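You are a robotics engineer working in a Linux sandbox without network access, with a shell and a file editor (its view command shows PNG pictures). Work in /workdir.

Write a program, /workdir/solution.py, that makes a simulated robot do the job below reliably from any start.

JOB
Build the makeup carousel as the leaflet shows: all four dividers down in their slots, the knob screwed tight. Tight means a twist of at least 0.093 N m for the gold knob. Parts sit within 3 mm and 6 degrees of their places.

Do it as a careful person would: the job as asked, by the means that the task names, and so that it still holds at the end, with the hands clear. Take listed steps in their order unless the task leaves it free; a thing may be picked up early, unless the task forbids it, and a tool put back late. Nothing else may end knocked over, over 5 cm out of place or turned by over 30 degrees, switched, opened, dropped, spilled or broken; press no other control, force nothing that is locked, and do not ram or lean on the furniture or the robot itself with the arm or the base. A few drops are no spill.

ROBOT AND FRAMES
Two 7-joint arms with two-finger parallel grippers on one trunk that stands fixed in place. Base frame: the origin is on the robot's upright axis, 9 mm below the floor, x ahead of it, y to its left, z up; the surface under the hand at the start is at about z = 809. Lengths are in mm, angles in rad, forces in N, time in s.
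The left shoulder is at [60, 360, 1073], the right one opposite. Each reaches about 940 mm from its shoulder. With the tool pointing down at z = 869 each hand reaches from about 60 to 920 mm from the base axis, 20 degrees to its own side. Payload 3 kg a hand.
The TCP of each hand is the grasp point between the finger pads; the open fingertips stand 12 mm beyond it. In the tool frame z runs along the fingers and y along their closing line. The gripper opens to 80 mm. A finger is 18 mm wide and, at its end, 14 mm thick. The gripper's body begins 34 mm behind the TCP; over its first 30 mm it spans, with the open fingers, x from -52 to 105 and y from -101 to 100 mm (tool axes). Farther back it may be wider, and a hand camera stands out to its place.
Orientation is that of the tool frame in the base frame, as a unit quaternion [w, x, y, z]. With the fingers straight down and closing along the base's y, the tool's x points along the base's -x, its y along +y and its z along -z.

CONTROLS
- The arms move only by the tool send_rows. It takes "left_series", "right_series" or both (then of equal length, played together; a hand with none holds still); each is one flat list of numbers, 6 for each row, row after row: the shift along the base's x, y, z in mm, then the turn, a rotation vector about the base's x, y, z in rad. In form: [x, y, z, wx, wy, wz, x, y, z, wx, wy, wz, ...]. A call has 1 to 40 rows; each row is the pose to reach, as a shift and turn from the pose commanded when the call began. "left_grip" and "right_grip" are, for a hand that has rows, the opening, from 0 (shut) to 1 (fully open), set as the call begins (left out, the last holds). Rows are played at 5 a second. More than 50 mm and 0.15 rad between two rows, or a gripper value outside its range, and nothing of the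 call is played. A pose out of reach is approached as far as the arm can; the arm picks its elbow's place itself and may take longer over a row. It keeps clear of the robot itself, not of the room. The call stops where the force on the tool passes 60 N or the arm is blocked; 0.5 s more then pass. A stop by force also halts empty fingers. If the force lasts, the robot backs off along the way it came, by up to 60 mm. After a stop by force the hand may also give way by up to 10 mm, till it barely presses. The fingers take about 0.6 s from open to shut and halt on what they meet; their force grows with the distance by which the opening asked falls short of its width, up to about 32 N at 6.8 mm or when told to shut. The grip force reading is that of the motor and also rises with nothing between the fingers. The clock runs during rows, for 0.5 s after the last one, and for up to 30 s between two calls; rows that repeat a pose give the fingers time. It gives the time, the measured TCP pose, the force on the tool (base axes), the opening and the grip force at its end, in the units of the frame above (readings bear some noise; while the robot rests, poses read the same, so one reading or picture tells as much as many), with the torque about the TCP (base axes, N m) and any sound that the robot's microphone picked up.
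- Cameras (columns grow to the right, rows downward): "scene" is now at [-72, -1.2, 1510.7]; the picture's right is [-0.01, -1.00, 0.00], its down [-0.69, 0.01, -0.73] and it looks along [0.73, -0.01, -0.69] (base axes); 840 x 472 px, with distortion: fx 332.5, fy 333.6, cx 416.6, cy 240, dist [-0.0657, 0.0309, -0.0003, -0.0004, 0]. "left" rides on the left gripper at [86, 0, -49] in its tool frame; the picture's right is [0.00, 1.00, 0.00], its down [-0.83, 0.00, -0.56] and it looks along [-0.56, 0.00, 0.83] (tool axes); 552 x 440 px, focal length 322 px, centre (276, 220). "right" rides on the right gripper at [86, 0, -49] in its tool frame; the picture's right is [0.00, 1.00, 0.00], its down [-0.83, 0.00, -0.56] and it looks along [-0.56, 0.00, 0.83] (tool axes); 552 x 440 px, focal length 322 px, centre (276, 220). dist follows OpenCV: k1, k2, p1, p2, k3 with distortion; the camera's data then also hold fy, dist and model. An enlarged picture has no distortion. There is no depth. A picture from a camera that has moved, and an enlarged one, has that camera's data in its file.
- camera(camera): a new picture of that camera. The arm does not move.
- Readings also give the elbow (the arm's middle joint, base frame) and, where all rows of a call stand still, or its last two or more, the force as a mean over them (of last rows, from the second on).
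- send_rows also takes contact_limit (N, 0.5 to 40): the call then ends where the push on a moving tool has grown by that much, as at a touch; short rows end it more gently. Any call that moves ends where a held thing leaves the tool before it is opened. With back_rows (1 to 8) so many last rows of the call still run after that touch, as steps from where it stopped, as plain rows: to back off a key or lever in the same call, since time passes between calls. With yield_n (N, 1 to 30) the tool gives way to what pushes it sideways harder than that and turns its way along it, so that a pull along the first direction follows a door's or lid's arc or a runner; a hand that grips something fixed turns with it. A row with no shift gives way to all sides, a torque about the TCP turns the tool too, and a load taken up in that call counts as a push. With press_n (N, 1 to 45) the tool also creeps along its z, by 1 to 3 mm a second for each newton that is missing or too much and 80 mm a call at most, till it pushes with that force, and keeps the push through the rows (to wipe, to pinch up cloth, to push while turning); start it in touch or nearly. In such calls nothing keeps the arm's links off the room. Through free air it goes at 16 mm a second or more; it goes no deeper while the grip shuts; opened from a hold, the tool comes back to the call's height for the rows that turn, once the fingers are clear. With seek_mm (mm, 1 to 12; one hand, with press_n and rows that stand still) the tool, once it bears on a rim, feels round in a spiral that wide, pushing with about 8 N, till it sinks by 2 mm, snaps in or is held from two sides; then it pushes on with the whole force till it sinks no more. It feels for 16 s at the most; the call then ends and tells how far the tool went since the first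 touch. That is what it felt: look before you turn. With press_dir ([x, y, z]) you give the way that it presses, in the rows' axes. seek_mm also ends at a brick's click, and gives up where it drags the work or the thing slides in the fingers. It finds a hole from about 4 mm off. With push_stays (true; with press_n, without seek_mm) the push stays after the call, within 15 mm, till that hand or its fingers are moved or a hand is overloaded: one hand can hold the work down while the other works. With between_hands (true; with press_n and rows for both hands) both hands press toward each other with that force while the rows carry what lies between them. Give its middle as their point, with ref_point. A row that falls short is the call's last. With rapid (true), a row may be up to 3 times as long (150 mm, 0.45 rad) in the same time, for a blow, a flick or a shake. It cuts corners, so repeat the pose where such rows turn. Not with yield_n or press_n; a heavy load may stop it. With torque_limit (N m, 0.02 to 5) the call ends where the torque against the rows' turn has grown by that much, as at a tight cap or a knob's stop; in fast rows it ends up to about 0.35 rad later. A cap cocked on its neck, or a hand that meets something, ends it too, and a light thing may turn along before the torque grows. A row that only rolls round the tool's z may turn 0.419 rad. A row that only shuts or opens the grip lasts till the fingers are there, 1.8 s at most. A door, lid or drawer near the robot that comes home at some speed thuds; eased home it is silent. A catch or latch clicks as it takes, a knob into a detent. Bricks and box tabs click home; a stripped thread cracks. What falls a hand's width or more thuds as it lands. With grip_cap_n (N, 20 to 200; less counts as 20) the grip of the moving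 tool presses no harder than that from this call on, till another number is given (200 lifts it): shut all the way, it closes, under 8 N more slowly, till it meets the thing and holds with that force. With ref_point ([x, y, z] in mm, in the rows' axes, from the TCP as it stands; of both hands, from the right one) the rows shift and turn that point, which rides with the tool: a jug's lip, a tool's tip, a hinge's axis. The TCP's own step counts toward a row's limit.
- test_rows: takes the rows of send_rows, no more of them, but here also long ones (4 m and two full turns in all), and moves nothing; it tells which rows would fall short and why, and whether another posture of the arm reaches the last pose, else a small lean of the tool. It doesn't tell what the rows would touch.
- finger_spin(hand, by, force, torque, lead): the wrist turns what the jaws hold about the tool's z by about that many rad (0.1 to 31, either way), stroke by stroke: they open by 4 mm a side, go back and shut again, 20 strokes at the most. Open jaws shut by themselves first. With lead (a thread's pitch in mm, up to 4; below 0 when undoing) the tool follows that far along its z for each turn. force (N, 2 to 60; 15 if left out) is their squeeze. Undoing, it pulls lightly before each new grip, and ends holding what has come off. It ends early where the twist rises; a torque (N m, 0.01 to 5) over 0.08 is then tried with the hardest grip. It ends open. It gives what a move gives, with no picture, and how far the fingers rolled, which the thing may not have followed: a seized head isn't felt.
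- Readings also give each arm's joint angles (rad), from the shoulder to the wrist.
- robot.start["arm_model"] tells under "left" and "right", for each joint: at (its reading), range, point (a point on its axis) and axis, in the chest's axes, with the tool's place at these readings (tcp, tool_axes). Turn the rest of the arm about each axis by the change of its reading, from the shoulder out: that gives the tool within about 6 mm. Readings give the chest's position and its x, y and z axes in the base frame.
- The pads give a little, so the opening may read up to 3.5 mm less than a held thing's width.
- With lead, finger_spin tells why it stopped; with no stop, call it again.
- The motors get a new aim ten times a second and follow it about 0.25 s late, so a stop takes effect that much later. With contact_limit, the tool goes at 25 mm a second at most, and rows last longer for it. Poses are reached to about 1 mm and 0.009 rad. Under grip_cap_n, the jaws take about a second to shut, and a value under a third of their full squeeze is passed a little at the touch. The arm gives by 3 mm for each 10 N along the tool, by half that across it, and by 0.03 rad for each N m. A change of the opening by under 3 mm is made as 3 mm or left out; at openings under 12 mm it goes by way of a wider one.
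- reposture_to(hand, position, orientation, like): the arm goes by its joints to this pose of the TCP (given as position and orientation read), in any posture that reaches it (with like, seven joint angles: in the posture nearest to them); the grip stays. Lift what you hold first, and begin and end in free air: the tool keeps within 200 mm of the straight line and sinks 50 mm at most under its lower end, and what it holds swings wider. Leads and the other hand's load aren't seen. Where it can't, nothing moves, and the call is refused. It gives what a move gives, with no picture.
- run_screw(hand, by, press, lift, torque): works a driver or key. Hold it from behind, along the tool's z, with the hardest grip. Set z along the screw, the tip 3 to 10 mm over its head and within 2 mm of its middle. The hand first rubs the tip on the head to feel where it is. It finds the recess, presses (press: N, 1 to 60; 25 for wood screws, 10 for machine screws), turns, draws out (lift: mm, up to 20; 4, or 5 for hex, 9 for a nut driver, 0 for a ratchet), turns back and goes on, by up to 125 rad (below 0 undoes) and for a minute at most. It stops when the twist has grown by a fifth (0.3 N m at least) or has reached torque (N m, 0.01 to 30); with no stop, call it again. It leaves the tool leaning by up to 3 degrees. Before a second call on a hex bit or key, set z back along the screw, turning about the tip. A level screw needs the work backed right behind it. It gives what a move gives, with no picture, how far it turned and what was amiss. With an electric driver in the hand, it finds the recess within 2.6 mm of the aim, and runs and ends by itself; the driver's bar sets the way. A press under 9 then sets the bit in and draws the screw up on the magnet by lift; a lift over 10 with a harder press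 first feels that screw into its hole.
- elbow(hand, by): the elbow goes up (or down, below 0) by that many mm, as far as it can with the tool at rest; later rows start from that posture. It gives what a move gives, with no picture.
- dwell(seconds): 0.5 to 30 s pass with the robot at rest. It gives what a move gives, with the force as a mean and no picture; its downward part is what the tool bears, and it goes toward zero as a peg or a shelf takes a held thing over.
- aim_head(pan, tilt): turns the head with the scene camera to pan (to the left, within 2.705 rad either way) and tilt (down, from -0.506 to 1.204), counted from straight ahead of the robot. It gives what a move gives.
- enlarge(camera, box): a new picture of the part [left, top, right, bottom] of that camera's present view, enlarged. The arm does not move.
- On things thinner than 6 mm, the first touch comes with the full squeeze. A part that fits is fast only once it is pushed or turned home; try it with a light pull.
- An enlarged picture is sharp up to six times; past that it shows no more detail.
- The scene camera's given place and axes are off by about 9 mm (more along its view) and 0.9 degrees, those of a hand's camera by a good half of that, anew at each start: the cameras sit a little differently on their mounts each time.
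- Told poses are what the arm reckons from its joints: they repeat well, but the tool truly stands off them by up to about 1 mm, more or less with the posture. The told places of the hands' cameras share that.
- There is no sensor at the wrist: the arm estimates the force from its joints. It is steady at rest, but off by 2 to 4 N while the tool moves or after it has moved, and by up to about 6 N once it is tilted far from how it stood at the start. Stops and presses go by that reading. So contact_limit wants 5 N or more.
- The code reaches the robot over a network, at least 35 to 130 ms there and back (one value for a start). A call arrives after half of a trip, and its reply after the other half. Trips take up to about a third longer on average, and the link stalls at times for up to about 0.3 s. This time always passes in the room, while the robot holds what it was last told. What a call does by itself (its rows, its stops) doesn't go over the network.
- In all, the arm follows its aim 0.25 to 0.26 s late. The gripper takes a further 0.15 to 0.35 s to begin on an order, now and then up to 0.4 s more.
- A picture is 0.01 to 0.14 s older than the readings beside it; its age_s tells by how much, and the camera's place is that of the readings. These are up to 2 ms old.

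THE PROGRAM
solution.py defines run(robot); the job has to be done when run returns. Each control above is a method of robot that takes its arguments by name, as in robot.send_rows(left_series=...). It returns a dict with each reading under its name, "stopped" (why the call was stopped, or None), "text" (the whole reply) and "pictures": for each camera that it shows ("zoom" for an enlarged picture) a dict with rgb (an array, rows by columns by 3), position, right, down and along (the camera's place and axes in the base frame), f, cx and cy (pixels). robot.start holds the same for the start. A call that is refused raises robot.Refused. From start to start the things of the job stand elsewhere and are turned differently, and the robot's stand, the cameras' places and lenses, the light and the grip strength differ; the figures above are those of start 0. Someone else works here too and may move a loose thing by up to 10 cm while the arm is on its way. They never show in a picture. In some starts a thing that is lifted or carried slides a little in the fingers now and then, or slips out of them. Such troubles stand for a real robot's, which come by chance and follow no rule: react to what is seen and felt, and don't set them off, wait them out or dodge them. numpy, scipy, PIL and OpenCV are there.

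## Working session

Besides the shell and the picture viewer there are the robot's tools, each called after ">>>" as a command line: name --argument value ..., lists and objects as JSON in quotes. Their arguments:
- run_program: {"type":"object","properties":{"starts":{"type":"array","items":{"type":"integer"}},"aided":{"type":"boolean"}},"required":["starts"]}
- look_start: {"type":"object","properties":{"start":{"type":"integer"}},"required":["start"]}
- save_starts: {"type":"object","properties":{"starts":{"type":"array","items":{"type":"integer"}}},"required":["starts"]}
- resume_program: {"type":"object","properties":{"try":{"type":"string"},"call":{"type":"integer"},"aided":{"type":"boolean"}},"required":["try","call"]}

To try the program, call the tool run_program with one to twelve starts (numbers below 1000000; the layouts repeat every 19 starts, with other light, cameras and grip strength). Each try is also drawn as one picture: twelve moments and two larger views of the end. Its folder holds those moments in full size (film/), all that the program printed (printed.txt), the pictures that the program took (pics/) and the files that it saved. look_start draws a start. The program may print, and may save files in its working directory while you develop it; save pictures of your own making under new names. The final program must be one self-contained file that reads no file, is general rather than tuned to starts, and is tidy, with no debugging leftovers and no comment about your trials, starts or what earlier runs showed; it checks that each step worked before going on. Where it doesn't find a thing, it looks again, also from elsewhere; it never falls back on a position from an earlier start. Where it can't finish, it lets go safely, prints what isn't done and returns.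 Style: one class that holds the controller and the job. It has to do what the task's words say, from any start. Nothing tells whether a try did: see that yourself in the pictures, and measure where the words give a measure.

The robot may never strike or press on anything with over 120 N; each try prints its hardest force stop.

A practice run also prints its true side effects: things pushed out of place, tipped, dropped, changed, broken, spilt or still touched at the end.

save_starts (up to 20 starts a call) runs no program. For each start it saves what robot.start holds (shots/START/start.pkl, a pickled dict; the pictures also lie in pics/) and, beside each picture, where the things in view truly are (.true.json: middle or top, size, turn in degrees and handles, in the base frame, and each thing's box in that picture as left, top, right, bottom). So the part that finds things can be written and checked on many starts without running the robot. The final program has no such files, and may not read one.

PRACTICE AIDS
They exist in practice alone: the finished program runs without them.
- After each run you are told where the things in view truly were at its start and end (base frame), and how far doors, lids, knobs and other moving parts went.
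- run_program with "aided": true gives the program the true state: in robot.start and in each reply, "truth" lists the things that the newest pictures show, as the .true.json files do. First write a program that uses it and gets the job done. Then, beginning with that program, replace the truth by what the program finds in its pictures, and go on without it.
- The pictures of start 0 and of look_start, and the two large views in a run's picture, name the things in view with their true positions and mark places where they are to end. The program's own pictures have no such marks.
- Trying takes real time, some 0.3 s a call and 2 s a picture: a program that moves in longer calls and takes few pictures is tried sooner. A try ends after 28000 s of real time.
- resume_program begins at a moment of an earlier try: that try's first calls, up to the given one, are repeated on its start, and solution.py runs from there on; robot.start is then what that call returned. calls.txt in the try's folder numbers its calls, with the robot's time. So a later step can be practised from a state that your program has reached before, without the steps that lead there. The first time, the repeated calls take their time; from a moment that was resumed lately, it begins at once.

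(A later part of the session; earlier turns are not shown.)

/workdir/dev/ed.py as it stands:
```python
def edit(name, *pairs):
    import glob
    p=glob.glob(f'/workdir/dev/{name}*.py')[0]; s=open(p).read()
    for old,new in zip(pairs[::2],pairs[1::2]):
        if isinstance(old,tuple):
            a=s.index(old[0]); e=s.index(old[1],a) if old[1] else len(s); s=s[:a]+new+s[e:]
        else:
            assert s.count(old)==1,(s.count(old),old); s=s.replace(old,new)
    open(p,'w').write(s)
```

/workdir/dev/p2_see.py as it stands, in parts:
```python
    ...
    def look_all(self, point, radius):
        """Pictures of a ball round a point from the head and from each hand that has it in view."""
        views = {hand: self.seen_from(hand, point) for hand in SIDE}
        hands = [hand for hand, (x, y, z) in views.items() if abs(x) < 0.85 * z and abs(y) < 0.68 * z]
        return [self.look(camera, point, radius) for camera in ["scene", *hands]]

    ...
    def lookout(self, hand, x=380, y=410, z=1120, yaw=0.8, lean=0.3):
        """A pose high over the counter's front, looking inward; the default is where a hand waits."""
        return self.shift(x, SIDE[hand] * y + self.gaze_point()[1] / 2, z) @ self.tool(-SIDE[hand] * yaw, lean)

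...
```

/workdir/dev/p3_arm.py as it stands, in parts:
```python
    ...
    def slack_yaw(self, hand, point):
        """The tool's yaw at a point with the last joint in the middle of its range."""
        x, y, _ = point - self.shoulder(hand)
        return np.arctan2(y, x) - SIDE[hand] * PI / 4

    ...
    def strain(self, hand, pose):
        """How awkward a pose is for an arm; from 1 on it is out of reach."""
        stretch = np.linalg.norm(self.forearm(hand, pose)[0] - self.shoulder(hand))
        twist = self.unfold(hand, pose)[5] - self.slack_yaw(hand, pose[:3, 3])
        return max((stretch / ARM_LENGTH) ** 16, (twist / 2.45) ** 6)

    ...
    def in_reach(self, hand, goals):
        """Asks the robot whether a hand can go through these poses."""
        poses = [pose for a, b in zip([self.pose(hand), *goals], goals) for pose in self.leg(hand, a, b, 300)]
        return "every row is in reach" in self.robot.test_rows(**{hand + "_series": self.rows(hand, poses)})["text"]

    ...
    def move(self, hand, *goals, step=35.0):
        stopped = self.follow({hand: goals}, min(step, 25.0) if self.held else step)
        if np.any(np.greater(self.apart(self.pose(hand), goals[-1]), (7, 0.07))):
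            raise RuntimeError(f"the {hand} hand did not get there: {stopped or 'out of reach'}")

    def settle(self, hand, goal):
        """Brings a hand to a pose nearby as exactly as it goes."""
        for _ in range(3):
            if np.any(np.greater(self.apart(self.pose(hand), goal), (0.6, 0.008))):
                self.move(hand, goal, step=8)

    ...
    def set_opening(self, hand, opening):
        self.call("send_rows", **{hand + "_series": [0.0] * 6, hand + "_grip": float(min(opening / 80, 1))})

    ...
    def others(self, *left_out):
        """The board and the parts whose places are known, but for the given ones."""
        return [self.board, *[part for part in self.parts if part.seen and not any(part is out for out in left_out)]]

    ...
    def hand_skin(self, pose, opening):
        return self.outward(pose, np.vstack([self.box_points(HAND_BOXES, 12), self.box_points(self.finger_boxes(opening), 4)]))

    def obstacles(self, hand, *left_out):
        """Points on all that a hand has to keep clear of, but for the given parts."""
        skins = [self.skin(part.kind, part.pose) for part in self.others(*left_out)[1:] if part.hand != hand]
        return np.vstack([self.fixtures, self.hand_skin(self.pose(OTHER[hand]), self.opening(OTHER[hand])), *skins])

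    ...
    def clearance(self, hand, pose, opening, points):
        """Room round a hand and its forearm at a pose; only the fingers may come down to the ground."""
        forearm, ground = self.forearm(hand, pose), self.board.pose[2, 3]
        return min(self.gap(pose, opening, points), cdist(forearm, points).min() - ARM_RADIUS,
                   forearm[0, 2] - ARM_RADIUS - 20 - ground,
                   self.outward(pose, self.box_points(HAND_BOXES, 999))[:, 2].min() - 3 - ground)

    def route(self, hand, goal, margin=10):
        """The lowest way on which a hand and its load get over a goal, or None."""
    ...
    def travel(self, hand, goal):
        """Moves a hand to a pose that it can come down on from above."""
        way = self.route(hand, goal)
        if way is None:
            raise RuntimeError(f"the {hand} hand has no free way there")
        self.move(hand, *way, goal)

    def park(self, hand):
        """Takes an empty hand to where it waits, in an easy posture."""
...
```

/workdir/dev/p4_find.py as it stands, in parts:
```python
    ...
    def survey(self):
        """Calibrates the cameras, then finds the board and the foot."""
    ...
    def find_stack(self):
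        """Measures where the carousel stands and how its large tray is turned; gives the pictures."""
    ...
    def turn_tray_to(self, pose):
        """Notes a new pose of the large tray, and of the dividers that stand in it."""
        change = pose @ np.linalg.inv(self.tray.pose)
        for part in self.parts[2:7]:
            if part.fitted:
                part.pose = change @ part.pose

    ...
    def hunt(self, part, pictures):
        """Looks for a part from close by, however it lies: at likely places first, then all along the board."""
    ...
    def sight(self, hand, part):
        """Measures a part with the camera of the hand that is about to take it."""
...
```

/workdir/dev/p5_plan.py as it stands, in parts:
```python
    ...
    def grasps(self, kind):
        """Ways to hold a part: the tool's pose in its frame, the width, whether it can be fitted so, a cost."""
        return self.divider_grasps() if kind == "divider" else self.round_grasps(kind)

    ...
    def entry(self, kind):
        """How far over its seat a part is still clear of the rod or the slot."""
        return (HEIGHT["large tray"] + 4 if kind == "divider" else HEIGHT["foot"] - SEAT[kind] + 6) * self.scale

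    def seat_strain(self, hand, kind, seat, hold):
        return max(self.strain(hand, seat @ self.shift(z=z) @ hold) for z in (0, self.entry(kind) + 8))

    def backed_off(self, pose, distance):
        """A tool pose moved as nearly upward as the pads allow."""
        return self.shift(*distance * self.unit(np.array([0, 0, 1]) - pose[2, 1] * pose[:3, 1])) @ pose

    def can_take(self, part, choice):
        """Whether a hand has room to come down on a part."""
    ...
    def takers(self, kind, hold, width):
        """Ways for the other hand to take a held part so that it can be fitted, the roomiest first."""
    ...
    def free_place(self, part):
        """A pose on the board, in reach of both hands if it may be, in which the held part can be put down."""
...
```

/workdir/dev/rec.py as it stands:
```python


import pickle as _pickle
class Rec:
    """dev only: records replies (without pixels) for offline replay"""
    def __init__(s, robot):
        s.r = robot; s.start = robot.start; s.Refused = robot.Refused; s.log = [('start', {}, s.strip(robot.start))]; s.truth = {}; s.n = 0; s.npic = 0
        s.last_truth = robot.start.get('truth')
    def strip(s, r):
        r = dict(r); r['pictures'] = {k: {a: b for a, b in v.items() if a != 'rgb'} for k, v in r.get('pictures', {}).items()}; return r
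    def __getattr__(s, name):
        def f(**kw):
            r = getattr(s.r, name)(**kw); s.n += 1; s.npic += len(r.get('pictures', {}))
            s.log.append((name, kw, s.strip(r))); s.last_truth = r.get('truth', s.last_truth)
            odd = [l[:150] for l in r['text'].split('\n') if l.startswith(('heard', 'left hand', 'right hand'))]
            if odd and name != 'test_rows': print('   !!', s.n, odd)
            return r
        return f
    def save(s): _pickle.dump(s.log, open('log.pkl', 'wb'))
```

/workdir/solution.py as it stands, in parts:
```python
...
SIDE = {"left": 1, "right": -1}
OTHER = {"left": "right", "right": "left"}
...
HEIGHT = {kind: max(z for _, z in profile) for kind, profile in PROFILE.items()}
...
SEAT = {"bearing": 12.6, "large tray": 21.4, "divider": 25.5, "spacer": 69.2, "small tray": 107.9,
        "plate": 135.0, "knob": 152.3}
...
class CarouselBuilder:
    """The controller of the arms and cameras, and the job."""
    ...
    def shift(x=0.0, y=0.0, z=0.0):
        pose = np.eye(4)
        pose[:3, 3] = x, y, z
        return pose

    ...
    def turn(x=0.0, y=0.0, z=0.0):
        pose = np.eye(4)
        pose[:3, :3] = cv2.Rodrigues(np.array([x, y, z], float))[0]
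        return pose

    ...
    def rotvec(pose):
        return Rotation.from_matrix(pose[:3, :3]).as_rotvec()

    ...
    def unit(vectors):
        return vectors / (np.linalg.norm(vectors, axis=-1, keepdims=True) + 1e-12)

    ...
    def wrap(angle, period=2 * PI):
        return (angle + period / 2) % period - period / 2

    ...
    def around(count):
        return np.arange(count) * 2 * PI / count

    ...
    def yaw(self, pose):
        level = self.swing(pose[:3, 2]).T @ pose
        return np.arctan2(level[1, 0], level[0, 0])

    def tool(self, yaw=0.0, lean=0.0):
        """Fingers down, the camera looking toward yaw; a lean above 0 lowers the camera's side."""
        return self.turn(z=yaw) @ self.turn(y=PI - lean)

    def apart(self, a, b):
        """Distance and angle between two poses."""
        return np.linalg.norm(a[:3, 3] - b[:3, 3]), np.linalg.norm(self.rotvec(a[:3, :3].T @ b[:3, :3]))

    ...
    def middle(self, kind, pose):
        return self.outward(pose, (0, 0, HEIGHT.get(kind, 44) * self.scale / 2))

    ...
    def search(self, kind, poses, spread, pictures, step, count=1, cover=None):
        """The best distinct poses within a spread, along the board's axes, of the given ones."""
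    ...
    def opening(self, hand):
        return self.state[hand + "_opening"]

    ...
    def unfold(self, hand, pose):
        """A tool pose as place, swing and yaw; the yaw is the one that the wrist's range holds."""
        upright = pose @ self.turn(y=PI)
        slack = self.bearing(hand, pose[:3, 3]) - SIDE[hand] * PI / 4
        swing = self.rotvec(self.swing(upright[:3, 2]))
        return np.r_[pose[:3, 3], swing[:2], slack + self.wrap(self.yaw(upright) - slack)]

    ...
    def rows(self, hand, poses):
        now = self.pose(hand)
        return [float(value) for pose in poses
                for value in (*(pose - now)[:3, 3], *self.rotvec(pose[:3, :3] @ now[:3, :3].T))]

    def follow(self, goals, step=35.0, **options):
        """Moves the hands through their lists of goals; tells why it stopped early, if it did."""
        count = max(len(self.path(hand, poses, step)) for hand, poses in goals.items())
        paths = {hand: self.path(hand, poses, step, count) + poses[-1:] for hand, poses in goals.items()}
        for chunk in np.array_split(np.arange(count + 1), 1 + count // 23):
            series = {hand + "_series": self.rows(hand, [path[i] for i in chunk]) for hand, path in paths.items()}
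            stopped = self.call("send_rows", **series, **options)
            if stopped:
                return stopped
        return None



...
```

```bash
cd /workdir/dev && cat > p6_job.py <<'EOF'
    # ---------------------------------------------------------------- taking and letting go

    def shut_on(self, hand, part, width):
        self.set_opening(hand, 0)
        if not 0.8 * width - 1 < self.opening(hand) < 1.1 * width + 1.5:
            raise RuntimeError("the fingers did not close on it")

    def hold(self, hand, part):
        self.held, part.hand, part.width = part, hand, self.opening(hand)
        part.grip = np.linalg.inv(self.pose(hand)) @ part.pose

    def let_go(self):
        part, hand = self.held, self.held.hand
        self.held = part.hand = None
        self.set_opening(hand, part.width + 12)

    def on_rod(self, part):
        x, y, z = self.inward(self.foot.pose, part.pose[:3, 3])
        return np.hypot(x, y) < 4 and z < HEIGHT["foot"] * self.scale - 1.5

    def pick(self, part):
        """Takes a part where it lies; tells whether it can be fitted as it is held."""
        choice = self.choose(part)
        hand, hold = choice.hand, choice.symmetry @ choice.grasp.pose
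        part.tried.append(part.pose @ hold)
        self.set_opening(hand, choice.opening)
        self.travel(hand, self.backed_off(part.pose @ hold, 60))
        self.sight(hand, part)
        if not self.can_take(part, choice):
            raise RuntimeError("there is less room round it than it seemed")
        goal = part.pose @ hold
        self.move(hand, self.backed_off(goal, 45), self.backed_off(goal, 28), step=12)
        if self.feel(hand, goal) > 4:
            raise RuntimeError("something is in the fingers' way")
        self.shut_on(hand, part, choice.grasp.width)
        part.pose = part.pose @ choice.symmetry
        self.hold(hand, part)
        if not self.on_rod(part):
            self.move(hand, self.shift(z=28) @ goal, step=7)
        self.measure_grip(part)
        return choice.grasp.final

    def hand_over(self, part):
        """Passes a part to the other hand, which takes it ready to be fitted."""
        giver, hand, hold = part.hand, OTHER[part.hand], np.linalg.inv(part.grip)
        meetings = ((taker, self.meeting(part, taker)) for taker in self.takers(part.kind, hold, part.width))
        taker, pose = next((meeting for meeting in meetings if meeting[1] is not None), (None, None))
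        if taker is None:
            raise RuntimeError("the other hand cannot take it as it is held")
        self.set_opening(hand, taker.opening)
        self.travel(giver, pose @ hold)
        self.measure_grip(part)
        hold = taker.symmetry @ taker.grasp.pose
        self.travel(hand, part.pose @ hold @ self.shift(z=-150))
        self.move(hand, part.pose @ hold @ self.shift(z=-50), step=15)
        self.sight(hand, part)
        goal = part.pose @ hold
        part.grip = np.linalg.inv(self.pose(giver)) @ part.pose
        self.settle(hand, goal @ self.shift(z=-28))
        if self.feel(hand, goal) > 3:
            raise RuntimeError("the hands are in each other's way")
        self.shut_on(hand, part, taker.grasp.width)
        part.pose = part.pose @ taker.symmetry
        self.hold(hand, part)
        self.set_opening(giver, self.opening(giver) + 10)
        self.move(giver, self.pose(giver) @ self.shift(z=-130), step=10)
        self.park(giver)
        self.measure_grip(part)

    def put_down(self, part):
        goal = self.free_place(part) @ np.linalg.inv(part.grip)
        self.travel(part.hand, self.shift(z=20) @ goal)
        self.feel(part.hand, self.shift(z=-3) @ goal, force=7, step=2.5)
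        self.let_go()

    def withdraw(self):
        """Frees both hands and takes them to where they wait."""
        busy = self.held.hand if self.held else None
        for hand in SIDE:
            if hand != busy and self.apart(self.pose(hand), self.lookout(hand))[0] > 10:
                self.set_opening(hand, self.opening(hand) + 5)
                meeting = self.apart(self.pose(hand), self.pose(OTHER[hand]))[0] < 140
                pose = self.pose(hand)
                self.follow({hand: [pose @ self.shift(z=-90) if meeting else self.backed_off(pose, 30)]}, 10)
        for hand in SIDE:
            if hand != busy:
                self.park(hand)
        if busy:
            self.put_down(self.held)
            self.withdraw()

    # ---------------------------------------------------------------- fitting

    def line_up(self, part, outward=0.0):
        """Brings the held part right over its seat; gives the seat."""
        hand, kind, hold = part.hand, part.kind, np.linalg.inv(part.grip)
        over, points = self.shift(-outward, 0, self.entry(kind)), self.obstacles(hand)
        lowest = np.eye(4) if kind == "divider" else over @ self.shift(z=-20)
        options = [(self.seat_strain(hand, kind, seat, hold), seat) for seat in self.seats(kind)]
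        options = [(strain + 0.1 * self.apart(seat, part.pose)[1], seat) for strain, seat in options
                   if strain < 1 and self.clearance(hand, seat @ lowest @ hold, part.width + 12, points) > 0.5]
        seats = [seat for _, seat in sorted(options, key=lambda option: option[0])]
        seat = next((seat for seat in seats if self.in_reach(hand, [seat @ over @ hold, seat @ lowest @ hold])), None)
        if seat is None:
            raise RuntimeError(f"the {hand} hand cannot fit it as it is held")
        goal = self.shift(z=8) @ seat @ over @ hold
        away = (part.pose - seat)[:3, 3]
        if np.linalg.norm(away[:2]) > 170:
            low_way = self.route(hand, self.shift(*150 * self.unit(away[:2]), (part.pose - seat @ over)[2, 3]) @ goal)
            if low_way and self.strain(hand, low_way[-1]) < 1:
                self.move(hand, *low_way)
        self.travel(hand, goal)
        for _ in range(3):
            self.measure_grip(part)
            self.find_stack()
            seat = min(self.seats(kind), key=lambda pose: self.apart(pose, part.pose)[1])
            goal = seat @ over @ np.linalg.inv(part.grip)
            if self.apart(goal, self.pose(hand))[0] < 20:
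                self.settle(hand, goal)
                return seat
            self.travel(hand, self.shift(z=8) @ goal)
        raise RuntimeError("the carousel does not stay where it is")

    def thread(self, ring):
        """Slips a ring down the rod as far as the hand can follow it."""
        if not self.on_rod(ring):
            self.line_up(ring)
        hand, start, points = ring.hand, self.pose(ring.hand), self.obstacles(ring.hand)
        way = np.arange(0, ring.pose[2, 3] - self.seats(ring.kind)[0][2, 3] + 1, 1.5)
        free = itertools.takewhile(lambda depth: self.gap(self.shift(z=-depth) @ start, ring.width + 12, points) > 0.5, way)
        self.feel(hand, self.shift(z=-max(free, default=0)) @ start, force=11)
        if self.inward(self.foot.pose, ring.pose[:3, 3])[2] > (SEAT["knob"] - 8) * self.scale:
            self.move(hand, self.shift(z=15) @ start, step=8)
            raise RuntimeError("it did not go onto the rod")
        self.let_go()
        self.move(hand, start, step=12)

    def slot_in(self, divider):
        """Sets a divider into the hub's slot, then down into both, and brings the next slot round."""
        hand = divider.hand
        seat = self.line_up(divider, outward=2.0)
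        hold = np.linalg.inv(divider.grip)
        for outward, height, step in ((2.0, 32, 3), (0, 28, 1.5), (0, -2, 3)):
            if self.feel(hand, seat @ self.shift(-outward, 0, height * self.scale) @ hold, step=step) > 5:
                self.move(hand, seat @ self.shift(z=self.entry("divider") + 10) @ hold, step=8)
                raise RuntimeError("it did not go into its slots")
        divider.fitted = True
        slots, axis = self.seats("divider"), self.shift(*self.tray.pose[:3, 3])
        divider.fitted = False
        handy = self.slack_yaw(hand, seat[:3, 3])
        angles = [self.wrap(handy - self.yaw(slot)) for slot in slots]

        def turned(angle):
            return axis @ self.turn(z=angle) @ np.linalg.inv(axis)

        points, raised = self.obstacles(hand, *self.parts[2:7]), seat @ self.shift(z=1) @ hold
        for angle in sorted(angles, key=abs):
            arc = [turned(part) @ raised for part in np.linspace(0, angle, 2 + int(abs(angle) / 0.07))]
            if abs(angle) < 0.4:
                break
            if all(self.strain(hand, pose) < 0.9 and self.clearance(hand, pose, 16, points) > 0.5 for pose in arc):
                self.settle(hand, raised)
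                self.play({hand: arc})
                self.turn_tray_to(turned(angle) @ self.tray.pose)
                break
        self.let_go()

    def centre_on(self, hand, knob):
        """Brings the open fingers round the knob on the rod; tells how far the knob is from its seat."""
        pictures = self.look_all(self.middle("knob", knob.pose), 36)
        guesses = self.search("knob", [knob.pose], (6, 6, 8), pictures, 1.0, count=2, cover=self.others(knob))
        if not self.confirm(knob, guesses, pictures, (2, 2, 2, 0, 0, 0), least=0.5, first=2.5):
            knob.seen = False
            raise RuntimeError("it is not on the rod")
        grasp = next(grasp for grasp in self.grasps("knob") if grasp.final)
        self.settle(hand, self.shift(*(knob.pose @ grasp.pose)[:3, 3]) @ self.tool(self.unfold(hand, self.pose(hand))[5]))
        return knob.pose[2, 3] - self.seats("knob")[0][2, 3]

    def steady(self, hand):
        """Presses on a divider with shut fingers, so that the foot does not turn with the knob."""
        knob_hand = self.pose(OTHER[hand])
        swept = [self.hand_skin(knob_hand @ self.turn(z=angle), 40) for angle in self.around(16)]
        points = np.vstack([self.obstacles(hand, *self.parts[3:7]), *swept])
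        poses = []
        for divider in self.parts[3:7]:
            inward = self.unit((self.tray.pose - divider.pose)[:3, 3] * (1, 1, 0))
            spot = self.outward(divider.pose, (0, 0, 44 * self.scale)) - 9 * inward
            poses += [self.shift(*spot) @ self.tool(np.arctan2(inward[1], inward[0]) + skew, 0.95) @ self.shift(-8.7, 0, -12.4)
                      for skew in (0, -0.4, 0.4)]
        outside = self.slack_yaw(hand, self.foot.pose[:3, 3])
        for pose in sorted(poses, key=lambda pose: abs(self.unfold(hand, pose)[5] - outside)):
            way = [self.shift(z=8) @ pose @ self.shift(z=-back) for back in (130, 60, 0)]
            if (all(self.strain(hand, goal) < 1 and self.clearance(hand, goal, 0, points) > 2 for goal in [*way, pose])
                    and self.in_reach(hand, way)):
                self.set_opening(hand, 0)
                self.travel(hand, way[0])
                self.move(hand, way[2], step=12)
                self.feel(hand, self.shift(z=-3) @ pose, force=6, step=1.5)
                self.call("send_rows", **{hand + "_series": [0.0] * 30}, press_n=10, press_dir=[0, 0, -1], push_stays=True)
                return

    def screw(self, knob):
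        """Spins the knob down the thread, then tightens it while the other hand holds the carousel."""
        hand = knob.hand
        if not self.on_rod(knob):
            self.line_up(knob)
            start = self.pose(hand)
            self.feel(hand, self.shift(z=-14) @ start, force=6, step=1.5)
            if not self.on_rod(knob):
                self.move(hand, self.shift(z=10) @ start, step=8)
                raise RuntimeError("it did not go onto the rod")
        self.held = knob.hand = None
        for _ in range(8):
            stopped = self.call("finger_spin", hand=hand, by=12, force=15, torque=0.06, lead=PITCH)
            left = self.centre_on(hand, knob)
            if stopped:
                break
        if left > TOLERANCE:
            self.call("finger_spin", hand=hand, by=-6, lead=-PITCH)
            raise RuntimeError("it does not run down the thread")
        self.steady(OTHER[hand])
        for _ in range(3):
            self.centre_on(hand, knob)
            stopped = self.call("finger_spin", hand=hand, by=3, force=30, torque=TORQUE, lead=PITCH)
            self.tight = "torque asked for" in (stopped or "")
            if self.tight:
                return
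        raise RuntimeError("it does not come tight")

    # ---------------------------------------------------------------- the job

    def inspect(self, part, pictures):
        """Whether a part sits in its place in the carousel."""
        kind = part.kind
        seats = self.seats(kind)[:4 if kind == "divider" else 1]
        freedom = (1, 1, 3, 0.03, 0.03, 0.03)
        guesses = self.search(kind, [seat @ self.shift(z=self.entry(kind) / 2) for seat in seats],
                              (0, 0, self.entry(kind) / 2), pictures, 1.0, count=2)
        if not self.confirm(part, seats + guesses, pictures, freedom, first=2.5):
            return False
        part.seen = True
        distance = min(self.apart(part.pose, seat)[0] for seat in seats)
        return distance < TOLERANCE and part.pose[2, 2] > np.cos(0.08) and (kind != "knob" or self.tight)

    def add(self, part):
        """Fits one part, starting afresh after each mishap."""
        fit = {"divider": self.slot_in, "knob": self.screw}.get(part.kind, self.thread)
        for _ in range(ATTEMPTS):
            try:
                self.withdraw()
                if part.tried and self.inspect(part, self.find_stack()):
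                    part.fitted = True
                    return
                pictures = self.take_stock()
                if not part.seen:
                    self.hunt(part, pictures)
                if not self.pick(part):
                    self.hand_over(part)
                fit(part)
            except (RuntimeError, self.robot.Refused) as mishap:
                print(f"{part.kind}: {mishap}")
        raise RuntimeError(f"the {part.kind} could not be fitted")

    def build(self):
        try:
            self.survey()
            for part in self.parts[1:]:
                self.add(part)
            print("The carousel is built and its knob is tight.")
        except (RuntimeError, self.robot.Refused) as mishap:
            missing = ", ".join(part.kind for part in self.parts if not part.fitted)
            print(f"Stopped: {mishap}. Not done: {missing}.")
            self.withdraw()


def run(robot):
    CarouselBuilder(robot).build()
EOF
python3 - <<'EOF'
from ed import edit
edit('p1','LIKELY, SURE =','''PITCH, TORQUE = 1.25, 0.15  # of the knob's thread; N m, well over what counts as tight
TOLERANCE, ATTEMPTS = 2.6, 10
LIKELY, SURE =''')
edit('p3',
('    def follow(self','        count = max(map'),
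'''    def follow(self, goals, step=35.0, **options):
        """Moves the hands through their lists of goals; tells why it stopped early, if it did."""
        return self.play({hand: [pose for a, b in zip([self.pose(hand), *poses], poses)
                                 for pose in [*self.leg(hand, a, b, step), b]]
                          for hand, poses in goals.items()}, **options)

    def play(self, paths, **options):
        """Sends the hands' poses as rows."""
''')
EOF
cat > tail.py <<'EOF'


import time as _time, traceback as _tb
_N={'carousel foot':'foot','steel bearing':'bearing','large carousel tray':'large tray','gold spacer':'spacer','small carousel tray':'small tray','pink lipstick plate':'plate','pink divider':'divider','gold knob':'knob'}
class Dev(CarouselBuilder):
    LOG=[]
    def note(s,*a): s.LOG.append('%d/%d %.0fs '%(s.robot.n,s.robot.npic,s.state['clock'])+' '.join(str(np.round(x,2).tolist()) if isinstance(x,(float,np.ndarray,np.floating)) else str(x) for x in a))
    def err(s,part):
        T=[t for t in s.robot.last_truth or [] if _N.get(t['name'])==part.kind]
        if not T: return ''
        m=s.middle(part.kind,part.pose); t=min(T,key=lambda t:np.linalg.norm(m-t['centre']))
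        return 'err %s tilt %.0f/%s'%((m-t['centre']).round(1).tolist(),np.degrees(np.arccos(min(1,part.pose[2,2]))),t['tilt'])
    def best_fit(s,*a,**k):
        r=super().best_fit(*a,**k); s.last=r[0]; return r
    def confirm(s,part,g,pics,*a,**k):
        import sys; r=super().confirm(part,g,pics,*a,**k); who=sys._getframe(1).f_code.co_name
        if who!='take_stock' or not r or s.last<0.68: s.note('  confirm',who,part.kind,r,float(s.last),len(pics),s.err(part) if r else '')
        return r
    def feel(s,hand,goal,**k):
        r=super().feel(hand,goal,**k); s.note('  feel short',r,s.state[hand+'_force'],'STOP' if s.state['stopped'] else ''); return r
    def choose(s,part):
        t=_time.time(); c=super().choose(part); u=s.unfold(c.hand,part.pose@c.symmetry@c.grasp.pose)
        s.note('choose',part.kind,c.hand,'final',c.grasp.final,'cost',c.cost,'open',c.opening,u,'cpu',_time.time()-t); return c
    def measure_grip(s,part):
        g=part.grip; super().measure_grip(part); m=s.middle(part.kind,part.grip)
        s.note('  grip',m,'d',m-s.middle(part.kind,g),np.degrees(s.rotvec(part.grip@np.linalg.inv(g))),s.opening(part.hand))
    def call(s,control,**k):
        r=super().call(control,**k)
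        if control!='send_rows' or (r and 'contact_limit' not in k): s.note('  ',control,r)
        return r
    def centre_on(s,h,k):
        r=super().centre_on(h,k); s.note('  left',r); return r
    def inspect(s,part,p):
        r=super().inspect(part,p); S=s.seats(part.kind); q=min(S,key=lambda q:s.apart(q,part.pose)[0]); s.note('inspect',part.kind,r,s.inward(q,part.pose[:3,3])); return r
    def gauge(s,*a,**k):
        super().gauge(*a,**k); s.note('gauge',s.scale*100,s.foot.pose[:3,3],s.err(s.foot))
    def take_stock(s):
        t=_time.time(); r=super().take_stock(); s.snap(); return r
    def snap(s):
        d={k:v for k,v in vars(s).items() if k not in('robot','shapes','state')}; s.robot.states[s.robot.n]=_pickle.dumps(d)
_print=print
def run(robot):
    global print
    r=Rec(robot); r.states={}; b=Dev(r); b.LOG=[]; t=_time.process_time()
    def print(*a): _print('%d'%r.n,*a); b.note('####',*a)
    try: b.build()
    except Exception: _print(_tb.format_exc()[-900:])
    finally:
        r.save(); open('log.txt','w').write('\n'.join(b.LOG)+'\n'); _pickle.dump(r.states,open('states.pkl','wb')); _print('cpu',round(_time.process_time()-t),'pics',r.npic)
EOF
cat > mk.sh <<'EOF'
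#!/bin/sh
cd /workdir; if [ "$1" = final ]; then cat dev/p[1-9]_*.py > solution.py; else cat dev/p[1-9]_*.py dev/rec.py dev/tail.py $1 > solution.py; fi; python3 -m py_compile solution.py && wc -l solution.py
EOF
chmod +x mk.sh; ./mk.sh
```

```text
1489 solution.py
```

>>> run_program --starts '[1]' --aided true

```text
start 1: the program ran to its end; ended at 489 s after 429 calls; force stops 0; side effects: mc divider0 is still touched; picture: runs/014_start1/film.png
truly, at the start (base frame, mm): carousel foot middle [726.0, 11.0, 894.0], turned -87.0 degrees; steel bearing middle [650.0, -140.0, 817.0], turned 120.0 degrees; large carousel tray middle [710.0, 187.0, 837.0], turned -75.0 degrees; gold spacer middle [614.0, -206.0, 832.0], turned -118.0 degrees; small carousel tray middle [765.0, -169.0, 826.0], turned -87.0 degrees; pink lipstick plate middle [763.0, -340.0, 821.0], turned -92.0 degrees; pink divider middle [637.0, 340.0, 835.0], turned -87.0 degrees; pink divider middle [682.0, 343.0, 835.0], turned -87.0 degrees; pink divider middle [728.0, 345.0, 835.0], turned -87.0 degrees; pink divider middle [774.0, 348.0, 835.0], turned -87.0 degrees; gold knob middle [643.0, -273.0, 828.0], turned -163.0 degrees; carousel work board middle [712.0, 10.0, 815.0], turned -87.0 degrees; dabber dish middle [904.0, -265.0, 895.0], slid to -0.0 (shut 0.0, open 4.0); carousel leaflet middle [930.0, 22.0, 935.0], turned -87.0 degrees; polish remover dabber middle [904.0, -265.0, 847.0], turned -87.0 degrees
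truly, at the end (base frame, mm): carousel foot middle [729.0, 1.0, 894.0], turned -88.0 degrees; large carousel tray middle [730.0, 2.0, 859.0], turned -117.0 degrees; gold spacer middle [614.0, -206.0, 832.0], turned -118.0 degrees; small carousel tray middle [765.0, -169.0, 826.0], turned -87.0 degrees; pink lipstick plate middle [763.0, -340.0, 821.0], turned -92.0 degrees; pink divider middle [706.0, -43.0, 922.0], turned -117.0 degrees; pink divider middle [682.0, 343.0, 835.0], turned -87.0 degrees; pink divider middle [728.0, 345.0, 835.0], turned -87.0 degrees; pink divider middle [774.0, 348.0, 835.0], turned -87.0 degrees; gold knob middle [643.0, -273.0, 828.0], turned -163.0 degrees; carousel work board middle [712.0, 10.0, 815.0], turned -87.0 degrees; carousel leaflet middle [930.0, 22.0, 935.0], turned -87.0 degrees; dabber dish middle [904.0, -265.0, 895.0], slid to -0.0 (shut 0.0, open 4.0); nail care drawer middle [825.0, -83.0, 664.0], slid to 0.0 (shut 0.0, open 425.0); polish remover dabber middle [904.0, -265.0, 847.0], turned -87.0 degrees; gel pot lid middle [910.0, -375.0, 832.0], turned -87.0 degrees
truly, parts that move: dabber dish slides from 0 (shut) to 4 (open) mm: -0 at the start, -0 to -0 on the way, -0 at the end; nail care drawer slides from 0 (shut) to 425 (open) mm: 0 at the start, 0 to 0 on the way, 0 at the end; makeup drawer slides from 0 (shut) to 425 (open) mm: 0 at the start, 0 to 0 on the way, 0 at the end
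43    !! 43 ['heard: thud']
43 bearing: it slipped out of the fingers
143 divider: it did not go into its slots
177 divider: it did not go into its slots
227 divider: the hands are in each other's way
231 divider: it slipped out of the fingers
429 divider: it did not go into its slots
429 divider: there is no room to put it down
429 divider: there is no room to put it down
429 divider: there is no room to put it down
429 divider: there is no room to put it down
429 divider: there is no room to put it down
429 Stopped: the divider could not be fitted. Not done: divider, divider, divider, divider, spacer, small tray, plate, knob.
t call last):
  File "solution.py", line 1412, in build
    self.add(part)
    ~~~~~~~~^^^^^^
  File "solution.py", line 1406, in add
    raise RuntimeError(f"the {part.kind} could not be fitted")
RuntimeError: the divider could not be fitted

During handling of the above exception, another exception occurred:

Traceback (most recent call last):
  File "solution.py", line 1486, in run
    try: b.build()
         ~~~~~~~^^
  File "solution.py", line 1417, in build
    self.withdraw()
    ~~~~~~~~~~~~~^^
  File "solution.py", line 1233, in withdraw
    self.put_down(self.held)
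    ~~~~~~~~~~~~~^^^^^^^^^^^
  File "solution.py", line 1215, in put_down
    goal = self.free_place(part) @ np.linalg.inv(part.grip)
           ~~~~~~~~~~~~~~~^^^^^^
  File "solution.py", line 1143, in free_place
    raise RuntimeError("there is no room to put it down")
RuntimeError: there is no room to put it down

cpu 127 pics 104
```

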